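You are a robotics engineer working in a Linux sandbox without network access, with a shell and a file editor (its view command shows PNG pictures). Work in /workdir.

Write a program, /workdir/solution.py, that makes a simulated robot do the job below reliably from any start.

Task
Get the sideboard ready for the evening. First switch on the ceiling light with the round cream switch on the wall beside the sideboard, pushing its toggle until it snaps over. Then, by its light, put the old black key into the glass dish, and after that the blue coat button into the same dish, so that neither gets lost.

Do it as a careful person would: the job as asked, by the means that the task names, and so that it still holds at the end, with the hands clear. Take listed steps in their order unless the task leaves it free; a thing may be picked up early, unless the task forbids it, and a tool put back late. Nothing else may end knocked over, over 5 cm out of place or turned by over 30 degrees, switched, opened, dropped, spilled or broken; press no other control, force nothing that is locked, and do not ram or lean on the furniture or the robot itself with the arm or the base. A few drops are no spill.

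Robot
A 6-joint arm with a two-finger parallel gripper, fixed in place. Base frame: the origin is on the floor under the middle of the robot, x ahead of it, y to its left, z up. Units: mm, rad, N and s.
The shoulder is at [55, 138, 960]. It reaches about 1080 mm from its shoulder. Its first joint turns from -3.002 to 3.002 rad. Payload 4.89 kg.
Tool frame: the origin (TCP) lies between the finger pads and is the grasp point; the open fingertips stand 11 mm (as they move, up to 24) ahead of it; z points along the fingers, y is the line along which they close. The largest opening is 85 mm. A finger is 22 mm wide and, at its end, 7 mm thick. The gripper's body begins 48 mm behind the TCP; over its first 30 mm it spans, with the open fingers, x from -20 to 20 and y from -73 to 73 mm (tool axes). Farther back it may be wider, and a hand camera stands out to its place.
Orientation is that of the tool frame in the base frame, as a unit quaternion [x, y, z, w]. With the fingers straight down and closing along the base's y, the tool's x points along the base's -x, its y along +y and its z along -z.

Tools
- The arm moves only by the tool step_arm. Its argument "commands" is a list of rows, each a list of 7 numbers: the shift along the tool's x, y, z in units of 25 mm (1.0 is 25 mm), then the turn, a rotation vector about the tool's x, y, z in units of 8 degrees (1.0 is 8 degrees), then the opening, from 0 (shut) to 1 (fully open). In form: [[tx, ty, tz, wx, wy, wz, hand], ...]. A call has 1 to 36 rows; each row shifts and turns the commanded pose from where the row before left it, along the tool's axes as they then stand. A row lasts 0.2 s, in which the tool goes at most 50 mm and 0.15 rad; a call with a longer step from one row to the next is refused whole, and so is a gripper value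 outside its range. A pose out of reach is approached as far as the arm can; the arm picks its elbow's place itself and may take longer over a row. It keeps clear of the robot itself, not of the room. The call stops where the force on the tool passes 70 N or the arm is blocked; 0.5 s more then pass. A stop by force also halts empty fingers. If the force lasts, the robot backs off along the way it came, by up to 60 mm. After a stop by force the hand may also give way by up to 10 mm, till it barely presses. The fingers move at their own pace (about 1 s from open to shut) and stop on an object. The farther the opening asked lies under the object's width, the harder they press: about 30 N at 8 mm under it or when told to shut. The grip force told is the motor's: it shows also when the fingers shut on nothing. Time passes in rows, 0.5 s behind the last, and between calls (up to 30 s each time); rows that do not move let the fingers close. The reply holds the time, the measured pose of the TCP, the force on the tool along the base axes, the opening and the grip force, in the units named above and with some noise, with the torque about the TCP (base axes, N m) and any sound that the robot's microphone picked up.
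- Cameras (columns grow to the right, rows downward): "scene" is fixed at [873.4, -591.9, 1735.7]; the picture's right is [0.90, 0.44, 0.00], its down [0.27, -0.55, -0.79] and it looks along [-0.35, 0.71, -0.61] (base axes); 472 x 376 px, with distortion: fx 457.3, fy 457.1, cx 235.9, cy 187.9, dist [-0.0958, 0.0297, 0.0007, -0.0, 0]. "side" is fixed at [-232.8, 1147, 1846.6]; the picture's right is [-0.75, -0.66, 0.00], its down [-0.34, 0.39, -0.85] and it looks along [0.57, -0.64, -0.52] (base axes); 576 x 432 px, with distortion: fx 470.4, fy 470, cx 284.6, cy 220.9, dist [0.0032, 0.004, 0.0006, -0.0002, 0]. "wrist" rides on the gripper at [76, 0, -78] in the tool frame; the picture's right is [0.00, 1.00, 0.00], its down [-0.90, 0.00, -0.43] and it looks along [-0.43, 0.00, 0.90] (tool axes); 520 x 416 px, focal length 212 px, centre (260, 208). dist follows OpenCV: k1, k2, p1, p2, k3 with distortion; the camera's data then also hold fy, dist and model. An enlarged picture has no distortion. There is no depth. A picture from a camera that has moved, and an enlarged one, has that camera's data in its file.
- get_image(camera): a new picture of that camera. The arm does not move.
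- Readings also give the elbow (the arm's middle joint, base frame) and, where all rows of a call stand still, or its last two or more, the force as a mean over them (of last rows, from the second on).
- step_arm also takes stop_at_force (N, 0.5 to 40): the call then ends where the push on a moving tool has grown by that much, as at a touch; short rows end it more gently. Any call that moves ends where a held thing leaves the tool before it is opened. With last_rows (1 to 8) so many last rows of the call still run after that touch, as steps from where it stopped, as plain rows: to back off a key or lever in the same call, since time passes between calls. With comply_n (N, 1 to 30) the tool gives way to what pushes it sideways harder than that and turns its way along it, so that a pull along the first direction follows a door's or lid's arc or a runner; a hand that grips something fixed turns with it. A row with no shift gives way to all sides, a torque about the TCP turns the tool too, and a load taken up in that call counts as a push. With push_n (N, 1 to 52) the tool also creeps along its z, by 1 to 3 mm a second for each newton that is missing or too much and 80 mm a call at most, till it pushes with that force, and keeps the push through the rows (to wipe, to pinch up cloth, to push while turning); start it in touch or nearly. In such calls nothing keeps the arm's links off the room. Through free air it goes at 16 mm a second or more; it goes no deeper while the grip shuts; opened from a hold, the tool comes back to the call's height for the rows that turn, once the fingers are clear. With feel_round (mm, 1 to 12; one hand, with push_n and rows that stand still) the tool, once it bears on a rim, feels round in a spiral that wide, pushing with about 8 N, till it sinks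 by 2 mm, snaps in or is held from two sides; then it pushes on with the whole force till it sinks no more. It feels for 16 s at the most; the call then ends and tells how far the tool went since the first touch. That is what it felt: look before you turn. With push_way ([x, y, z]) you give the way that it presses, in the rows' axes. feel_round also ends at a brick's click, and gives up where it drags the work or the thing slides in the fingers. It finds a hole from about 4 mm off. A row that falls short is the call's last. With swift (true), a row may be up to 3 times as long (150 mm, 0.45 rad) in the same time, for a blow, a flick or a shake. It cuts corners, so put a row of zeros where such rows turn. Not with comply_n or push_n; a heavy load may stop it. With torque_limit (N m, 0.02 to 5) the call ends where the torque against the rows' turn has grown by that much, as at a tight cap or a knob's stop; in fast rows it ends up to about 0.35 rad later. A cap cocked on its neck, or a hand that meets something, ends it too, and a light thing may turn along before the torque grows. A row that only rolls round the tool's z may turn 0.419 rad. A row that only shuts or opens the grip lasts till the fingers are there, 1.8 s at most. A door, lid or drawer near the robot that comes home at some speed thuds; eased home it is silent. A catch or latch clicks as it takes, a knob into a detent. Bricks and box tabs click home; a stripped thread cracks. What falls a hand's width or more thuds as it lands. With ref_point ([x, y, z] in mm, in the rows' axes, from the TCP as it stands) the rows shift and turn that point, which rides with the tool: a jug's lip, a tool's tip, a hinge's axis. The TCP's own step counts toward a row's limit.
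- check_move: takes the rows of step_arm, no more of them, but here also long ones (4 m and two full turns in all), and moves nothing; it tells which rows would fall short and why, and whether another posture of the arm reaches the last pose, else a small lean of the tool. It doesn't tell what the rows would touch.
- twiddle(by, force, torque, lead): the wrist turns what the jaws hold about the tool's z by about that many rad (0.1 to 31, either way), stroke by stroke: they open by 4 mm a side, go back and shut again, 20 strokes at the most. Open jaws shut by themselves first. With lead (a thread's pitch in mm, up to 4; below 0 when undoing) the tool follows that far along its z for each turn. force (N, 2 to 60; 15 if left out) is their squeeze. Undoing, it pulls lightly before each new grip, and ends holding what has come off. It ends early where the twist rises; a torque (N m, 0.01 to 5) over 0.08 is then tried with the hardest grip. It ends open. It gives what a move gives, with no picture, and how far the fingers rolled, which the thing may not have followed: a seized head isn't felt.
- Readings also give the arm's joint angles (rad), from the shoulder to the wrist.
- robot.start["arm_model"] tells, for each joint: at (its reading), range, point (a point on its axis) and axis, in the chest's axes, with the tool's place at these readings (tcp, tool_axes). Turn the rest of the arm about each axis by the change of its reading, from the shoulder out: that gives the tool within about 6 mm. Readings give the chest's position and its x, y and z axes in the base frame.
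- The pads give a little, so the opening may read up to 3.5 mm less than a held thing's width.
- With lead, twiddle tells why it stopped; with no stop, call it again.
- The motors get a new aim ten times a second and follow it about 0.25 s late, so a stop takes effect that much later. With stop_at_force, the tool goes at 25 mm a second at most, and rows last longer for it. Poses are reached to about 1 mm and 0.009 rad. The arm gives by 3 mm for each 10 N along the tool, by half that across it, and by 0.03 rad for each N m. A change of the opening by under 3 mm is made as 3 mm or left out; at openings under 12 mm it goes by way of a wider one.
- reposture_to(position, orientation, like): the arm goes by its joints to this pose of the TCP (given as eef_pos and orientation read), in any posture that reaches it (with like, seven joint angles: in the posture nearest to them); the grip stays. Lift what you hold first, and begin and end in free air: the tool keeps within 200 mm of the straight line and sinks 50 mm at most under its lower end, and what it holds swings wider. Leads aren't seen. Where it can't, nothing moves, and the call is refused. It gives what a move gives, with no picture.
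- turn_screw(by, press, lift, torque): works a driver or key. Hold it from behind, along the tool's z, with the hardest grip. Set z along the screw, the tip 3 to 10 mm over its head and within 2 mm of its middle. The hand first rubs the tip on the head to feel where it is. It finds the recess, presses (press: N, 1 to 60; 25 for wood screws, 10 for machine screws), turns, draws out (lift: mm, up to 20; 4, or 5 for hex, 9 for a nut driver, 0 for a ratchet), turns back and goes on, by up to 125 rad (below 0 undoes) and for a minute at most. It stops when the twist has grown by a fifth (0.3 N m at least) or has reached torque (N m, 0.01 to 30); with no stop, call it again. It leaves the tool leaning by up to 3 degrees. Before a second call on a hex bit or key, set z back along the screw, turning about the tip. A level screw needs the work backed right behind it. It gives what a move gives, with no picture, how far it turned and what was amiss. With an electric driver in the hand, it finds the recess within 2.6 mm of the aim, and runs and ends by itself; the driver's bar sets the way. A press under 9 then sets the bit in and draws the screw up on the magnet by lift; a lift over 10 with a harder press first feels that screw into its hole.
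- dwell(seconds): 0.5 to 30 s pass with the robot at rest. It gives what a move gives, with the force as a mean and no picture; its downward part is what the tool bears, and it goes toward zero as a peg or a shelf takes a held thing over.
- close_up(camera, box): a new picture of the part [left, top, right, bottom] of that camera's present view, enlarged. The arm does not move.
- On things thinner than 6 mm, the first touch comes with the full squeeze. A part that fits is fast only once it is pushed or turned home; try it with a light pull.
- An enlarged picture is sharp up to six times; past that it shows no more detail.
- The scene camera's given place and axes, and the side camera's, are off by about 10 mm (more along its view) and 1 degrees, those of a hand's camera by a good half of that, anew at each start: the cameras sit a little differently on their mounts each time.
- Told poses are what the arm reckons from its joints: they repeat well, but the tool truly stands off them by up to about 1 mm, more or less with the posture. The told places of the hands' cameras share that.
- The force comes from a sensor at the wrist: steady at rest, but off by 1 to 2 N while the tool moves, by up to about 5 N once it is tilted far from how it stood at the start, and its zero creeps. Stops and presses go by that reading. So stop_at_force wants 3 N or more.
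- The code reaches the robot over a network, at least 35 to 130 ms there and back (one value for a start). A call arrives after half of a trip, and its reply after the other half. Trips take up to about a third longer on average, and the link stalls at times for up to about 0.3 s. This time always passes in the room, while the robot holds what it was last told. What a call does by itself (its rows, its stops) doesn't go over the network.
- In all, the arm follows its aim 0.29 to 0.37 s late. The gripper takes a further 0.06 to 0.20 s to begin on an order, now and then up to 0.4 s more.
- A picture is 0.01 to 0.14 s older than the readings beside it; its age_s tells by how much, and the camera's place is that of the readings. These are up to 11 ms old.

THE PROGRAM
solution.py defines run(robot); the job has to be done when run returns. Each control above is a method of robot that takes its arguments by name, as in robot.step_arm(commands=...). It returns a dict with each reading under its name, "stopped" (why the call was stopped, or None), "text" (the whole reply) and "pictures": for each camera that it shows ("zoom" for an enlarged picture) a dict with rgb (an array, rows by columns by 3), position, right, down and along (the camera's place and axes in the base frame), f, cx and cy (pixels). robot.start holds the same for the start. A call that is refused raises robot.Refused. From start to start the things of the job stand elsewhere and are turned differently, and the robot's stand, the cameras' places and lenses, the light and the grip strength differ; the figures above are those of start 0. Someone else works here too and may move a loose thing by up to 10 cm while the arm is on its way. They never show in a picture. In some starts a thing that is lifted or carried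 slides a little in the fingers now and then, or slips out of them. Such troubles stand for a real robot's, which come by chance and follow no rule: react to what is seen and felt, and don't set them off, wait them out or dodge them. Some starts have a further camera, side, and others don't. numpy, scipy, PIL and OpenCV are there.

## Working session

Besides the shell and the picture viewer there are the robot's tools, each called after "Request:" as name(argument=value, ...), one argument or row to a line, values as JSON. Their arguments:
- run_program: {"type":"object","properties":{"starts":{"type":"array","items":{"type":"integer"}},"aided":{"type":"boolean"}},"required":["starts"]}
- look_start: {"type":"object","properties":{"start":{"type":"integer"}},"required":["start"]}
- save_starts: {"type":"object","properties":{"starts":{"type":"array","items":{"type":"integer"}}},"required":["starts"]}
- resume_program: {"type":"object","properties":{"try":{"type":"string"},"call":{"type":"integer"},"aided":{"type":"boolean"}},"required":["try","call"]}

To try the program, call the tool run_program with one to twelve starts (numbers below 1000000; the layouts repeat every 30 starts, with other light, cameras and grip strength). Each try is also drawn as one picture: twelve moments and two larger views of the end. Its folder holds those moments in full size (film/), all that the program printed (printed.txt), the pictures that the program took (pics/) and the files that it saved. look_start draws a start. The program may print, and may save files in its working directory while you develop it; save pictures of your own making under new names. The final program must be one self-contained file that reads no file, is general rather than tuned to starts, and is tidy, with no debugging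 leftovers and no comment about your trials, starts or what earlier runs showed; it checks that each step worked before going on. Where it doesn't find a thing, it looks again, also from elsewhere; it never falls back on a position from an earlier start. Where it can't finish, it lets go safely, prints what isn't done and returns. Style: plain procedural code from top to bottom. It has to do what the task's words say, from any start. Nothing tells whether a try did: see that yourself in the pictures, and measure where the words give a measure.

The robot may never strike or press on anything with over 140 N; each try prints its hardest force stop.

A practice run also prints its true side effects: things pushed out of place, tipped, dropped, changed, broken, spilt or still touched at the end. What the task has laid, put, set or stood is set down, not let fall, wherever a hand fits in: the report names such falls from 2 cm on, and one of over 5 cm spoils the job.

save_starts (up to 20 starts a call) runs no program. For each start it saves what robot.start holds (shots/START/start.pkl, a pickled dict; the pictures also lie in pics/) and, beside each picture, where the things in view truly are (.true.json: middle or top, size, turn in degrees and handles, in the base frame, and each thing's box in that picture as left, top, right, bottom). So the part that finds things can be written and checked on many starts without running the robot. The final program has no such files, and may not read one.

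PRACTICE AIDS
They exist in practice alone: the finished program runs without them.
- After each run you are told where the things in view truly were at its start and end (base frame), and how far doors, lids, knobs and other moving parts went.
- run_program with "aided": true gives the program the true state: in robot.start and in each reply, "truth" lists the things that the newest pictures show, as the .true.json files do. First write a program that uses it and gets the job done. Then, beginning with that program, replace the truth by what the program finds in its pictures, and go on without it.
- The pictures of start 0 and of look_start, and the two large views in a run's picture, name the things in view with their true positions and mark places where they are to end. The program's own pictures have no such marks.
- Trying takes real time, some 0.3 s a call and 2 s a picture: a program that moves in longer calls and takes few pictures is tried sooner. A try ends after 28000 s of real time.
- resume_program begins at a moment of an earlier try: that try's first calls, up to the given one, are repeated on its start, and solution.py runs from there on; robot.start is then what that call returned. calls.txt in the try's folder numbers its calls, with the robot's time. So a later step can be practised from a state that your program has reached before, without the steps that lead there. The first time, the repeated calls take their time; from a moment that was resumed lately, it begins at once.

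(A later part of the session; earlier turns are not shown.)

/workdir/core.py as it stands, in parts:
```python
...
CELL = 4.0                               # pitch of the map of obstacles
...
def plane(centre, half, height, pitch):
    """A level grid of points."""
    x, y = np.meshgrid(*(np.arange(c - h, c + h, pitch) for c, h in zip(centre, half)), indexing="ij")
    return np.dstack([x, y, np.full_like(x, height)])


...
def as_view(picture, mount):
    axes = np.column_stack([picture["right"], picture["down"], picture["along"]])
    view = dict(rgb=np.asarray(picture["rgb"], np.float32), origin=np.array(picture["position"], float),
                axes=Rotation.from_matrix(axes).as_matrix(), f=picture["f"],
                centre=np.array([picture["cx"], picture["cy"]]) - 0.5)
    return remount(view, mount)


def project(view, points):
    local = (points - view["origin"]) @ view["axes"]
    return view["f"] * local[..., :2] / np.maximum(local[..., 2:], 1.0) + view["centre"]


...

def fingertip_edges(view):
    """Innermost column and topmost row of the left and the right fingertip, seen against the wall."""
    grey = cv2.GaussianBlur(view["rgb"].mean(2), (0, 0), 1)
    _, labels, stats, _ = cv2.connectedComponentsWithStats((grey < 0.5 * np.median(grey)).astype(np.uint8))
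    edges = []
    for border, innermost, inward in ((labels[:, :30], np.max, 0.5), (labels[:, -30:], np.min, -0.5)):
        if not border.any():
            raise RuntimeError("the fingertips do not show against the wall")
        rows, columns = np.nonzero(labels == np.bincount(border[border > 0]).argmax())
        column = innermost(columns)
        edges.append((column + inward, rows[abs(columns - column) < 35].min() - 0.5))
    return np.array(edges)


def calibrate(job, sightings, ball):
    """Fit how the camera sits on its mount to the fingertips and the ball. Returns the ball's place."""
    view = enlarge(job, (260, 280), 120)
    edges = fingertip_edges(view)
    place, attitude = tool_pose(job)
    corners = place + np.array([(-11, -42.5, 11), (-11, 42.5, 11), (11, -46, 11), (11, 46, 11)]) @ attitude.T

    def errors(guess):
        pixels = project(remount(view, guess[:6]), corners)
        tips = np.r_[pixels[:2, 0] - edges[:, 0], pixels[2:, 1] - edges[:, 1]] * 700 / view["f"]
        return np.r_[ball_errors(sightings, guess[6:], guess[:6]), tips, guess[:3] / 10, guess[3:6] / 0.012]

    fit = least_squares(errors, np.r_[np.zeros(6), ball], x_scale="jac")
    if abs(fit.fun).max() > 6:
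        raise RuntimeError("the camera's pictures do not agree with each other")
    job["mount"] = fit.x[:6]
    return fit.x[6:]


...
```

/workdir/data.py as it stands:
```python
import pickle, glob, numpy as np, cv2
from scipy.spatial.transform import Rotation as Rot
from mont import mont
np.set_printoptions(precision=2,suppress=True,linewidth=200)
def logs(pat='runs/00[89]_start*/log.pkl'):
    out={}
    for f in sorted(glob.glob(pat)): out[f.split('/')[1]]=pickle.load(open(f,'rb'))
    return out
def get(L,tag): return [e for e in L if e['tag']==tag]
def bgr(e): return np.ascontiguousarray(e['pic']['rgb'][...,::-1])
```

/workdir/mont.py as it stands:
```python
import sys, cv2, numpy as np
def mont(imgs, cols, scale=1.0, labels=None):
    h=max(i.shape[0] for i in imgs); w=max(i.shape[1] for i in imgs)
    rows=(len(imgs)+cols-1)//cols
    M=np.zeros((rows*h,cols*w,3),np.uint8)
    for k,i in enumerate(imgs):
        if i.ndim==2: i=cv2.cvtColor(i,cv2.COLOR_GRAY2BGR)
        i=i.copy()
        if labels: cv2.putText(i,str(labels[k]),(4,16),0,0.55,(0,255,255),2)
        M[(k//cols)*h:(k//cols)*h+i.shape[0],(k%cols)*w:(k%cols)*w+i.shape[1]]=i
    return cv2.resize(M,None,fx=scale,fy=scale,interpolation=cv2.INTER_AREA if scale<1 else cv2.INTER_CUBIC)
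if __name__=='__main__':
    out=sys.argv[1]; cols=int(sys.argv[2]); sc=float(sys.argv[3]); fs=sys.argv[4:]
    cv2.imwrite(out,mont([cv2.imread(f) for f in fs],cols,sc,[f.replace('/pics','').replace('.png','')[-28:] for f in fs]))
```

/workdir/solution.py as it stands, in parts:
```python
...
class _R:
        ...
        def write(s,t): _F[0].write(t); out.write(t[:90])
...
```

```bash
cd /workdir && cat > t15.py <<'E'
from data import *
from core import *
ims=[]
for k,L in logs('runs/012_start*/log.pkl').items():
    e=[e for e in L if 'calibrate' in e['tag']][0]
    v=as_view(e['pic'],np.zeros(6)); ed=fingertip_edges(v); im=bgr(e).copy(); print(k,ed.ravel())
    for p in ed: cv2.drawMarker(im,tuple(map(int,p)),(0,0,255))
    ims.append(im)
cv2.imwrite('v/a.png',mont(ims,3))
E
python3 t15.py
```

```text
012_start0 [519.5 199.5  -0.5 175.5]
012_start1 [ 99.5 167.5 408.5 166.5]
012_start2 [ 90.5 147.5 413.5 150.5]
```

View /workdir/v/a.png

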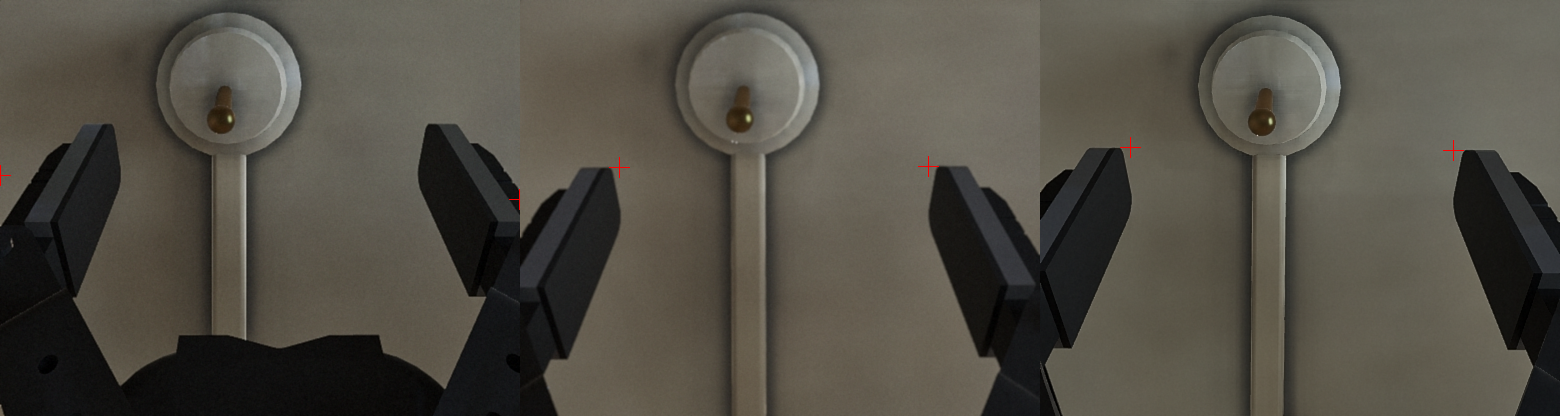

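```bash
cd /workdir && python3 - <<'E'
s=open('core.py').read()
a=s.index('def fingertip_edges'); b=s.index('def calibrate')
s=s[:a]+'''def fingertip_edges(view):
    """Innermost column and topmost row of the left and the right fingertip, seen against the wall."""
    grey = cv2.GaussianBlur(view["rgb"].mean(2), (0, 0), 1)
    black = (grey < 0.5 * np.median(grey)).astype(np.uint8)
    edges = []
    for half, innermost, inward in ((np.s_[:, :200], np.max, 0.5), (np.s_[:, 320:], np.min, -0.5)):
        count, labels, stats, _ = cv2.connectedComponentsWithStats(black[half])
        if count < 2:
            raise RuntimeError("the fingertips do not show against the wall")
        rows, columns = np.nonzero(labels == 1 + stats[1:, cv2.CC_STAT_AREA].argmax())
        column = innermost(columns[rows < rows.min() + 90]) + (half[1].start or 0)
        edges.append((column + inward, rows.min() - 0.5))
    return np.array(edges)


'''+s[b:]
open('core.py','w').write(s)
E
python3 t15.py; cat core.py harness.txt > solution.py
```

```text
012_start0 [119.5 124.5 418.5 124.5]
012_start1 [ 99.5 167.5 408.5 166.5]
012_start2 [ 90.5 147.5 413.5 150.5]
```

Request:
run_program(
  starts=[0,3,4,5,6,7,8,9],
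  aided=true,
)

```text
start 0: the program ran to its end; ended at 147 s after 106 calls; force stops 0; side effects: none; picture: runs/013_start0/film.png
truly, at the start (base frame, mm): kitchen light switch middle [884.0, -200.0, 1257.0], turned to 0.0 degrees (shut 0.0, open 48.0); old key middle [521.0, 690.0, 854.0], turned -97.0 degrees; glass dish middle [642.0, 303.0, 870.0], turned -77.0 degrees; coat button middle [580.0, 145.0, 852.0], turned 131.0 degrees
truly, at the end (base frame, mm): kitchen light switch middle [884.0, -200.0, 1243.0], turned to 48.0 degrees (shut 0.0, open 48.0); old key middle [643.0, 304.0, 877.0], turned -137.0 degrees; glass dish middle [643.0, 303.0, 870.0], turned -75.0 degrees; coat button middle [660.0, 283.0, 857.0], turned 71.0 degrees; book middle [655.0, 532.0, 858.0], turned -20.0 degrees; right sideboard drawer middle [629.0, 232.0, 721.0], slid to 0.0 (shut 0.0, open 274.0); Bouchons drawer middle [820.0, 305.0, 1341.0], slid to 0.0 (shut 0.0, open 107.0); Timbres drawer middle [820.0, 455.0, 1341.0], slid to 0.0 (shut 0.0, open 107.0); Graines drawer middle [820.0, 155.0, 1341.0], slid to 0.0 (shut 0.0, open 107.0); left sideboard drawer middle [628.0, 608.0, 721.0], slid to 0.0 (shut 0.0, open 274.0); enamel jug middle [700.0, 750.0, 920.0], turned -180.0 degrees
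truly, parts that move: kitchen light switch turns from 0 (shut) to 48 (open) degrees: 0 at the start, 0 to 48 on the way, 48 at the end; Graines drawer slides from 0 (shut) to 107 (open) mm: 0 at the start, 0 to 0 on the way, 0 at the end; Bouchons drawer slides from 0 (shut) to 107 (open) mm: 0 at the start, 0 to 0 on the way, 0 at the end; right sideboard drawer slides from 0 (shut) to 274 (open) mm: 0 at the start, 0 to 0 on the way, 0 at the end; Timbres drawer slides from 0 (shut) to 107 (open) mm: 0 at the start, 0 to 0 on the way, 0 at the end; Boutons drawer slides from 0 (shut) to 107 (open) mm: 0 at the start, 0 to 0 on the way, 0 at the end; left sideboard drawer slides from 0 (shut) to 274 (open) mm: 0 at the start, 0 to 0 on the way, 0 at the end
Done: the light is on, and the key and the button lie in the dish.

start 3: the program ran to its end; ended at 202 s after 138 calls; force stops 0; side effects: none; picture: runs/013_start3/film.png
truly, at the start (base frame, mm): kitchen light switch middle [834.0, -100.0, 1257.0], turned to 0.0 degrees (shut 0.0, open 48.0); old key middle [412.0, 859.0, 854.0], turned 111.0 degrees; glass dish middle [603.0, 425.0, 870.0], turned -5.0 degrees; coat button middle [603.0, 246.0, 852.0], turned -121.0 degrees; Graines drawer middle [770.0, 255.0, 1341.0], slid to 0.0 (shut 0.0, open 107.0)
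truly, at the end (base frame, mm): kitchen light switch middle [834.0, -100.0, 1243.0], turned to 48.0 degrees (shut 0.0, open 48.0); old key middle [602.0, 426.0, 876.0], turned 58.0 degrees; glass dish middle [603.0, 425.0, 870.0], turned -5.0 degrees; coat button middle [624.0, 408.0, 857.0], turned -172.0 degrees; book middle [605.0, 620.0, 858.0], turned -20.0 degrees; right sideboard drawer middle [578.0, 332.0, 721.0], slid to 0.0 (shut 0.0, open 274.0); Bouchons drawer middle [770.0, 405.0, 1341.0], slid to 0.0 (shut 0.0, open 107.0); Timbres drawer middle [770.0, 555.0, 1341.0], slid to 0.0 (shut 0.0, open 107.0); left sideboard drawer middle [578.0, 708.0, 721.0], slid to 0.0 (shut 0.0, open 274.0); Graines drawer middle [770.0, 255.0, 1341.0], slid to 0.0 (shut 0.0, open 107.0); enamel jug middle [650.0, 850.0, 920.0], turned -180.0 degrees; Boutons drawer middle [770.0, 705.0, 1341.0], slid to 0.0 (shut 0.0, open 107.0)
truly, parts that move: kitchen light switch turns from 0 (shut) to 48 (open) degrees: 0 at the start, 0 to 48 on the way, 48 at the end; Graines drawer slides from 0 (shut) to 107 (open) mm: 0 at the start, 0 to 0 on the way, 0 at the end; Bouchons drawer slides from 0 (shut) to 107 (open) mm: 0 at the start, 0 to 0 on the way, 0 at the end; right sideboard drawer slides from 0 (shut) to 274 (open) mm: 0 at the start, 0 to 0 on the way, 0 at the end; Timbres drawer slides from 0 (shut) to 107 (open) mm: 0 at the start, 0 to 0 on the way, 0 at the end; Boutons drawer slides from 0 (shut) to 107 (open) mm: 0 at the start, 0 to 0 on the way, 0 at the end; left sideboard drawer slides from 0 (shut) to 274 (open) mm: 0 at the start, 0 to 0 on the way, 0 at the end
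Trying again: stopped in row 4: the held thing left the tool; the commanded pose is now th
Done: the light is on, and the key and the button lie in the dish.

start 4: the program ran to its end; ended at 145 s after 106 calls; force stops 0; side effects: none; picture: runs/013_start4/film.png
truly, at the start (base frame, mm): kitchen light switch middle [834.0, -200.0, 1257.0], turned to 0.0 degrees (shut 0.0, open 48.0); old key middle [498.0, 700.0, 854.0], turned -16.0 degrees; glass dish middle [530.0, 244.0, 870.0], turned 81.0 degrees; coat button middle [603.0, 120.0, 852.0], turned 59.0 degrees; Graines drawer middle [770.0, 155.0, 1341.0], slid to 0.0 (shut 0.0, open 107.0); clay pot middle [790.0, 180.0, 1457.0], turned -90.0 degrees
truly, at the end (base frame, mm): kitchen light switch middle [834.0, -200.0, 1243.0], turned to 48.0 degrees (shut 0.0, open 48.0); old key middle [532.0, 244.0, 876.0], turned -9.0 degrees; glass dish middle [531.0, 244.0, 870.0], turned 81.0 degrees; coat button middle [531.0, 271.0, 857.0], turned 132.0 degrees; book middle [667.0, 480.0, 858.0], turned -20.0 degrees; right sideboard drawer middle [579.0, 232.0, 721.0], slid to 0.0 (shut 0.0, open 274.0); Bouchons drawer middle [770.0, 305.0, 1341.0], slid to 0.0 (shut 0.0, open 107.0); Timbres drawer middle [770.0, 455.0, 1341.0], slid to 0.0 (shut 0.0, open 107.0); left sideboard drawer middle [578.0, 608.0, 721.0], slid to 0.0 (shut 0.0, open 274.0); Graines drawer middle [770.0, 155.0, 1341.0], slid to 0.0 (shut 0.0, open 107.0)
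truly, parts that move: kitchen light switch turns from 0 (shut) to 48 (open) degrees: 0 at the start, 0 to 48 on the way, 48 at the end; Graines drawer slides from 0 (shut) to 107 (open) mm: 0 at the start, 0 to 0 on the way, 0 at the end; Bouchons drawer slides from 0 (shut) to 107 (open) mm: 0 at the start, 0 to 0 on the way, 0 at the end; right sideboard drawer slides from 0 (shut) to 274 (open) mm: 0 at the start, 0 to 0 on the way, 0 at the end; Timbres drawer slides from 0 (shut) to 107 (open) mm: 0 at the start, 0 to 0 on the way, 0 at the end; Boutons drawer slides from 0 (shut) to 107 (open) mm: 0 at the start, 0 to 0 on the way, 0 at the end; left sideboard drawer slides from 0 (shut) to 274 (open) mm: 0 at the start, 0 to 0 on the way, 0 at the end
Done: the light is on, and the key and the button lie in the dish.

start 5: the program ran to its end; ended at 143 s after 106 calls; force stops 0; side effects: none; picture: runs/013_start5/film.png
truly, at the start (base frame, mm): kitchen light switch middle [834.0, -200.0, 1257.0], turned to 0.0 degrees (shut 0.0, open 48.0); old key middle [430.0, 674.0, 854.0], turned -35.0 degrees; glass dish middle [600.0, 284.0, 870.0], turned -110.0 degrees; coat button middle [589.0, 131.0, 852.0], turned 42.0 degrees
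truly, at the end (base frame, mm): kitchen light switch middle [834.0, -200.0, 1243.0], turned to 48.0 degrees (shut 0.0, open 48.0); old key middle [602.0, 284.0, 877.0], turned -109.0 degrees; glass dish middle [601.0, 285.0, 870.0], turned -109.0 degrees; coat button middle [624.0, 278.0, 857.0], turned 6.0 degrees; book middle [605.0, 496.0, 858.0], turned -20.0 degrees; enamel jug middle [650.0, 750.0, 920.0], turned -180.0 degrees
truly, parts that move: kitchen light switch turns from 0 (shut) to 48 (open) degrees: 0 at the start, 0 to 48 on the way, 48 at the end; Graines drawer slides from 0 (shut) to 107 (open) mm: 0 at the start, 0 to 0 on the way, 0 at the end
Done: the light is on, and the key and the button lie in the dish.

start 6: the program ran to its end; ended at 146 s after 106 calls; force stops 0; side effects: none; picture: runs/013_start6/film.png
truly, at the start (base frame, mm): kitchen light switch middle [834.0, -150.0, 1257.0], turned to 0.0 degrees (shut 0.0, open 48.0); old key middle [475.0, 755.0, 854.0], turned -91.0 degrees; glass dish middle [545.0, 329.0, 870.0], turned 8.0 degrees; coat button middle [564.0, 177.0, 852.0], turned 48.0 degrees
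truly, at the end (base frame, mm): kitchen light switch middle [834.0, -150.0, 1243.0], turned to 48.0 degrees (shut 0.0, open 48.0); old key middle [547.0, 330.0, 877.0], turned -131.0 degrees; glass dish middle [546.0, 330.0, 870.0], turned 9.0 degrees; coat button middle [566.0, 314.0, 857.0], turned -15.0 degrees; book middle [605.0, 567.0, 858.0], turned -20.0 degrees; right sideboard drawer middle [579.0, 282.0, 721.0], slid to 0.0 (shut 0.0, open 274.0); Bouchons drawer middle [770.0, 355.0, 1341.0], slid to 0.0 (shut 0.0, open 107.0); Graines drawer middle [770.0, 205.0, 1341.0], slid to 0.0 (shut 0.0, open 107.0); Timbres drawer middle [770.0, 505.0, 1341.0], slid to 0.0 (shut 0.0, open 107.0); left sideboard drawer middle [578.0, 658.0, 721.0], slid to 0.0 (shut 0.0, open 274.0)
truly, parts that move: kitchen light switch turns from 0 (shut) to 48 (open) degrees: 0 at the start, 0 to 48 on the way, 48 at the end; Graines drawer slides from 0 (shut) to 107 (open) mm: 0 at the start, 0 to 0 on the way, 0 at the end; Bouchons drawer slides from 0 (shut) to 107 (open) mm: 0 at the start, 0 to 0 on the way, 0 at the end; right sideboard drawer slides from 0 (shut) to 274 (open) mm: 0 at the start, 0 to 0 on the way, 0 at the end; Timbres drawer slides from 0 (shut) to 107 (open) mm: 0 at the start, 0 to 0 on the way, 0 at the end; Boutons drawer slides from 0 (shut) to 107 (open) mm: 0 at the start, 0 to 0 on the way, 0 at the end; left sideboard drawer slides from 0 (shut) to 274 (open) mm: 0 at the start, 0 to 0 on the way, 0 at the end
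Done: the light is on, and the key and the button lie in the dish.

start 7: the program ran to its end; ended at 147 s after 106 calls; force stops 0; side effects: none; picture: runs/013_start7/film.png
truly, at the start (base frame, mm): kitchen light switch middle [784.0, -150.0, 1257.0], turned to 0.0 degrees (shut 0.0, open 48.0); old key middle [384.0, 791.0, 854.0], turned -45.0 degrees; glass dish middle [521.0, 371.0, 870.0], turned 11.0 degrees; coat button middle [534.0, 220.0, 852.0], turned -14.0 degrees
truly, at the end (base frame, mm): kitchen light switch middle [784.0, -150.0, 1243.0], turned to 48.0 degrees (shut 0.0, open 48.0); old key middle [522.0, 372.0, 876.0], turned -106.0 degrees; glass dish middle [521.0, 372.0, 870.0], turned 11.0 degrees; coat button middle [547.0, 363.0, 857.0], turned -50.0 degrees; book middle [555.0, 570.0, 858.0], turned -20.0 degrees; Bouchons drawer middle [720.0, 355.0, 1341.0], slid to 0.0 (shut 0.0, open 107.0); enamel jug middle [600.0, 800.0, 920.0], turned -180.0 degrees; Graines drawer middle [720.0, 205.0, 1341.0], slid to 0.0 (shut 0.0, open 107.0); Boutons drawer middle [720.0, 655.0, 1341.0], slid to 0.0 (shut 0.0, open 107.0)
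truly, parts that move: kitchen light switch turns from 0 (shut) to 48 (open) degrees: 0 at the start, 0 to 48 on the way, 48 at the end; Graines drawer slides from 0 (shut) to 107 (open) mm: 0 at the start, 0 to 0 on the way, 0 at the end; Bouchons drawer slides from 0 (shut) to 107 (open) mm: 0 at the start, 0 to 0 on the way, 0 at the end; Boutons drawer slides from 0 (shut) to 107 (open) mm: 0 at the start, 0 to 0 on the way, 0 at the end
Done: the light is on, and the key and the button lie in the dish.

start 8: the program ran to its end; ended at 142 s after 106 calls; force stops 0; side effects: none; picture: runs/013_start8/film.png
truly, at the start (base frame, mm): kitchen light switch middle [784.0, -150.0, 1257.0], turned to 0.0 degrees (shut 0.0, open 48.0); old key middle [434.0, 679.0, 854.0], turned -82.0 degrees; glass dish middle [586.0, 305.0, 870.0], turned 99.0 degrees; coat button middle [525.0, 196.0, 852.0], turned -64.0 degrees; Graines drawer middle [720.0, 205.0, 1341.0], slid to 0.0 (shut 0.0, open 107.0); clay pot middle [740.0, 230.0, 1457.0], turned -90.0 degrees; Bouchons drawer middle [720.0, 355.0, 1341.0], slid to 0.0 (shut 0.0, open 107.0)
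truly, at the end (base frame, mm): kitchen light switch middle [784.0, -150.0, 1243.0], turned to 48.0 degrees (shut 0.0, open 48.0); old key middle [586.0, 304.0, 877.0], turned -132.0 degrees; glass dish middle [586.0, 304.0, 870.0], turned 97.0 degrees; coat button middle [605.0, 285.0, 857.0], turned -126.0 degrees; book middle [613.0, 530.0, 858.0], turned -20.0 degrees; right sideboard drawer middle [529.0, 282.0, 721.0], slid to 0.0 (shut 0.0, open 274.0); Bouchons drawer middle [720.0, 355.0, 1341.0], slid to 0.0 (shut 0.0, open 107.0); Graines drawer middle [720.0, 205.0, 1341.0], slid to 0.0 (shut 0.0, open 107.0); Timbres drawer middle [720.0, 505.0, 1341.0], slid to 0.0 (shut 0.0, open 107.0)
truly, parts that move: kitchen light switch turns from 0 (shut) to 48 (open) degrees: 0 at the start, 0 to 48 on the way, 48 at the end; Graines drawer slides from 0 (shut) to 107 (open) mm: 0 at the start, 0 to 0 on the way, 0 at the end; Bouchons drawer slides from 0 (shut) to 107 (open) mm: 0 at the start, 0 to 0 on the way, 0 at the end; right sideboard drawer slides from 0 (shut) to 274 (open) mm: 0 at the start, 0 to 0 on the way, 0 at the end; Timbres drawer slides from 0 (shut) to 107 (open) mm: 0 at the start, 0 to 0 on the way, 0 at the end; Boutons drawer slides from 0 (shut) to 107 (open) mm: 0 at the start, 0 to 0 on the way, 0 at the end; left sideboard drawer slides from 0 (shut) to 274 (open) mm: 0 at the start, 0 to 0 on the way, 0 at the end
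Done: the light is on, and the key and the button lie in the dish.

start 9: the program ran to its end; ended at 156 s after 114 calls; force stops 0; side effects: none; picture: runs/013_start9/film.png
truly, at the start (base frame, mm): kitchen light switch middle [784.0, -150.0, 1257.0], turned to 0.0 degrees (shut 0.0, open 48.0); old key middle [459.0, 702.0, 854.0], turned -91.0 degrees; glass dish middle [566.0, 318.0, 870.0], turned 170.0 degrees; coat button middle [582.0, 187.0, 852.0], turned -98.0 degrees; Graines drawer middle [720.0, 205.0, 1341.0], slid to 0.0 (shut 0.0, open 107.0); clay pot middle [740.0, 230.0, 1457.0], turned -90.0 degrees; Bouchons drawer middle [720.0, 355.0, 1341.0], slid to 0.0 (shut 0.0, open 107.0)
truly, at the end (base frame, mm): kitchen light switch middle [784.0, -150.0, 1243.0], turned to 48.0 degrees (shut 0.0, open 48.0); old key middle [567.0, 319.0, 877.0], turned -133.0 degrees; glass dish middle [567.0, 319.0, 870.0], turned 169.0 degrees; coat button middle [582.0, 297.0, 857.0], turned 65.0 degrees; book middle [523.0, 530.0, 858.0], turned -20.0 degrees; right sideboard drawer middle [529.0, 282.0, 721.0], slid to 0.0 (shut 0.0, open 274.0); Bouchons drawer middle [720.0, 355.0, 1341.0], slid to 0.0 (shut 0.0, open 107.0); Graines drawer middle [720.0, 205.0, 1341.0], slid to 0.0 (shut 0.0, open 107.0); Timbres drawer middle [720.0, 505.0, 1341.0], slid to 0.0 (shut 0.0, open 107.0); left sideboard drawer middle [529.0, 658.0, 721.0], slid to 0.0 (shut 0.0, open 274.0)
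truly, parts that move: kitchen light switch turns from 0 (shut) to 48 (open) degrees: 0 at the start, 0 to 48 on the way, 48 at the end; Graines drawer slides from 0 (shut) to 107 (open) mm: 0 at the start, 0 to 0 on the way, 0 at the end; Bouchons drawer slides from 0 (shut) to 107 (open) mm: 0 at the start, 0 to 0 on the way, 0 at the end; right sideboard drawer slides from 0 (shut) to 274 (open) mm: 0 at the start, 0 to 0 on the way, 0 at the end; Timbres drawer slides from 0 (shut) to 107 (open) mm: 0 at the start, 0 to 0 on the way, 0 at the end; Boutons drawer slides from 0 (shut) to 107 (open) mm: 0 at the start, 0 to 0 on the way, 0 at the end; left sideboard drawer slides from 0 (shut) to 274 (open) mm: 0 at the start, 0 to 0 on the way, 0 at the end
Trying again: stopped in row 8: the held thing left the tool; the commanded pose is now th
Done: the light is on, and the key and the button lie in the dish.
```

```bash
cd /workdir && cat > summ.py <<'E'
import sys,glob,re
for f in sorted(glob.glob(f'runs/{sys.argv[1]}/log.txt')):
    L=open(f).read().splitlines()
    print('==',f.split('/')[1])
    for l in L:
        if re.match(sys.argv[2] if len(sys.argv)>2 else r'MAP|Trying|Look|Not',l): print('  ',l[:150])
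E
python3 summ.py '013*' 'MAP|Trying|CAL'; grep -A14 'held thing' runs/013_start9/log.txt | cut -c1-150 | head -24
cat > t16.py <<'E'
from data import *
import sys
from core import *
ims=[]
for k,L in logs(f'runs/{sys.argv[1]}/log.pkl').items():
    i=[i for i,e in enumerate(L) if 'obstacles' in e][0]; e=L[i]
    ob=e['obstacles']; piv=np.array(L[0]['truth'].get('kitchen light switch',L[5]['truth']['kitchen light switch'])['pivot'])
    v=as_view(e['pic'],e['mount']); g=plane(piv[:2]+[-249,620],(300,520),850,CELL)
    im=cv2.remap(e['pic']['rgb'][...,::-1].copy(),project(v,g).astype(np.float32),None,cv2.INTER_LINEAR)
    h=cv2.applyColorMap(np.clip(np.sqrt(ob/160)*255,0,255).astype(np.uint8),cv2.COLORMAP_JET)
    n=min(len(im),len(h)); m=min(im.shape[1],h.shape[1])
    ims.append(np.vstack([im[:n,:m],h[:n,:m]]))
cv2.imwrite('v/a.png',mont(ims,4,1.4))
E
python3 t16.py '013*'
```

```text
== 013_start0
   CAL [ -4.2   2.4 -12.7] [ 0.2  0.4 -0.1] [ 881.9 -200.2 1257.8] [901.0, -200.0, 1250.0]
   MAP top 847.5 [(28.0, 1674), (160.0, 867)]
== 013_start3
   CAL [0.6 2.4 6.5] [-0.3  0.5  0.3] [ 832.1  -99.7 1258.1] [851.0, -100.0, 1250.0]
   MAP top 847.4 [(24.0, 1705), (160.0, 914)]
   Trying again: stopped in row 4: the held thing left the tool; the commanded pose is now the measured one.
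   MAP top 848.2 [(24.0, 1721), (160.0, 841)]
== 013_start4
   CAL [-1.8 -2.8  3.1] [0.5 0.4 0.1] [ 829.8 -198.7 1257.6] [851.0, -200.0, 1250.0]
   MAP top 846.6 [(24.0, 1699), (160.0, 927)]
== 013_start5
   CAL [ 1.5  4.5 -4.1] [-0.3 -0.8  0.1] [ 831.7 -199.5 1258.8] [851.0, -200.0, 1250.0]
   MAP top 848.1 [(24.0, 1680), (160.0, 900)]
== 013_start6
   CAL [0.  0.5 6.7] [-0.3  0.4 -0. ] [ 831.2 -150.4 1259.5] [851.0, -150.0, 1250.0]
   MAP top 847.3 [(28.0, 1678), (160.0, 866)]
== 013_start7
   CAL [-1.8 -5.  -7. ] [-0.4 -0.1  0.4] [ 782.9 -149.8 1258.6] [801.0, -150.0, 1250.0]
   MAP top 848.5 [(24.0, 1736), (160.0, 861)]
== 013_start8
   CAL [-3.8 -4.3  2.8] [-0.1 -0.1  0.1] [ 780.9 -150.  1257.5] [801.0, -150.0, 1250.0]
   MAP top 847.1 [(24.0, 1688), (160.0, 861)]
== 013_start9
   CAL [3.3 0.3 4.3] [ 0.1 -0.6  1. ] [ 781.4 -150.5 1258.4] [801.0, -150.0, 1250.0]
   MAP top 847.1 [(28.0, 1666), (160.0, 932)]
   Trying again: stopped in row 8: the held thing left the tool; the commanded pose is now the measured one.
   MAP top 847.5 [(24.0, 1707), (160.0, 826)]
  92 lay_down/carry 128.3 [590.6 296.4 922.9] w 0.0 27.0 F [-0.9, -1.1, -0.2] row 8: the held thing left the tool; th 
Trying again: stopped in row 8: the held thing left the tool; the commanded pose is now the measured one.
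  94 let_go/rise 130.6 [590.2 296.1 952.4] w 0.0 26.7 F [-0.7, -0.7, -0.1]  
  95 let_go/rise 132.3 [ 526.1  296.8 1031.8] w 0.0 26.9 F [-0.7, -0.8, 0.1]  
  96 let_go/set_opening 134.7 [ 526.3  296.9 1032.4] w 85.1 0.2 F [-0.3, -0.5, 0.7]  
  97 put_in_dish/survey 136.9 [ 396.6  229.6 1129.4] w 85.1 0.1 F [-0.2, -0.7, -0.6]  
  100 put_in_dish/survey 140.1 [ 396.   400.1 1130.2] w 85.1 0.1 F [0.3, -0.9, 0.4]  
  103 put_in_dish/survey 143.0 [ 396.9  569.2 1130.1] w 85.1 0.0 F [-0.4, -0.7, 0.5]  
  106 put_in_dish/survey 146.0 [ 395.2  739.8 1131.9] w 85.1 0.1 F [0.5, -1.4, 0.5]  
FIND dish 4 0.71 [566.5 319.4 888.5] yaw 0 tilt 0 ERR [-0.5  0.4 -2.5] 169.0 0
MAP top 847.5 [(24.0, 1707), (160.0, 826)]
FIND button 4 0.73 [583.9 297.7 853. ] yaw 0 tilt 0 ERR [ 1.9  0.7 -4.5] 65.0 0
  109 put_in_dish/inspect 151.8 [ 527.6  243.3 1029.5] w 85.1 0.0 F [-1.1, -0.3, 0.5]  
  112 put_in_dish/inspect 154.3 [ 526.8  353.  1032.1] w 85.1 0.1 F [-0.5, -0.7, 0.1]  
FIND dish 2 0.89 [566.9 318.4 888.1] yaw 0 tilt 0 ERR [-0.1 -0.6 -2.9] 169.0 0
FIND button 2 0.84 [583.5 297.  852.3] yaw 0 tilt 0 ERR [ 1.5 -0.  -5.2] 65.0 0
```

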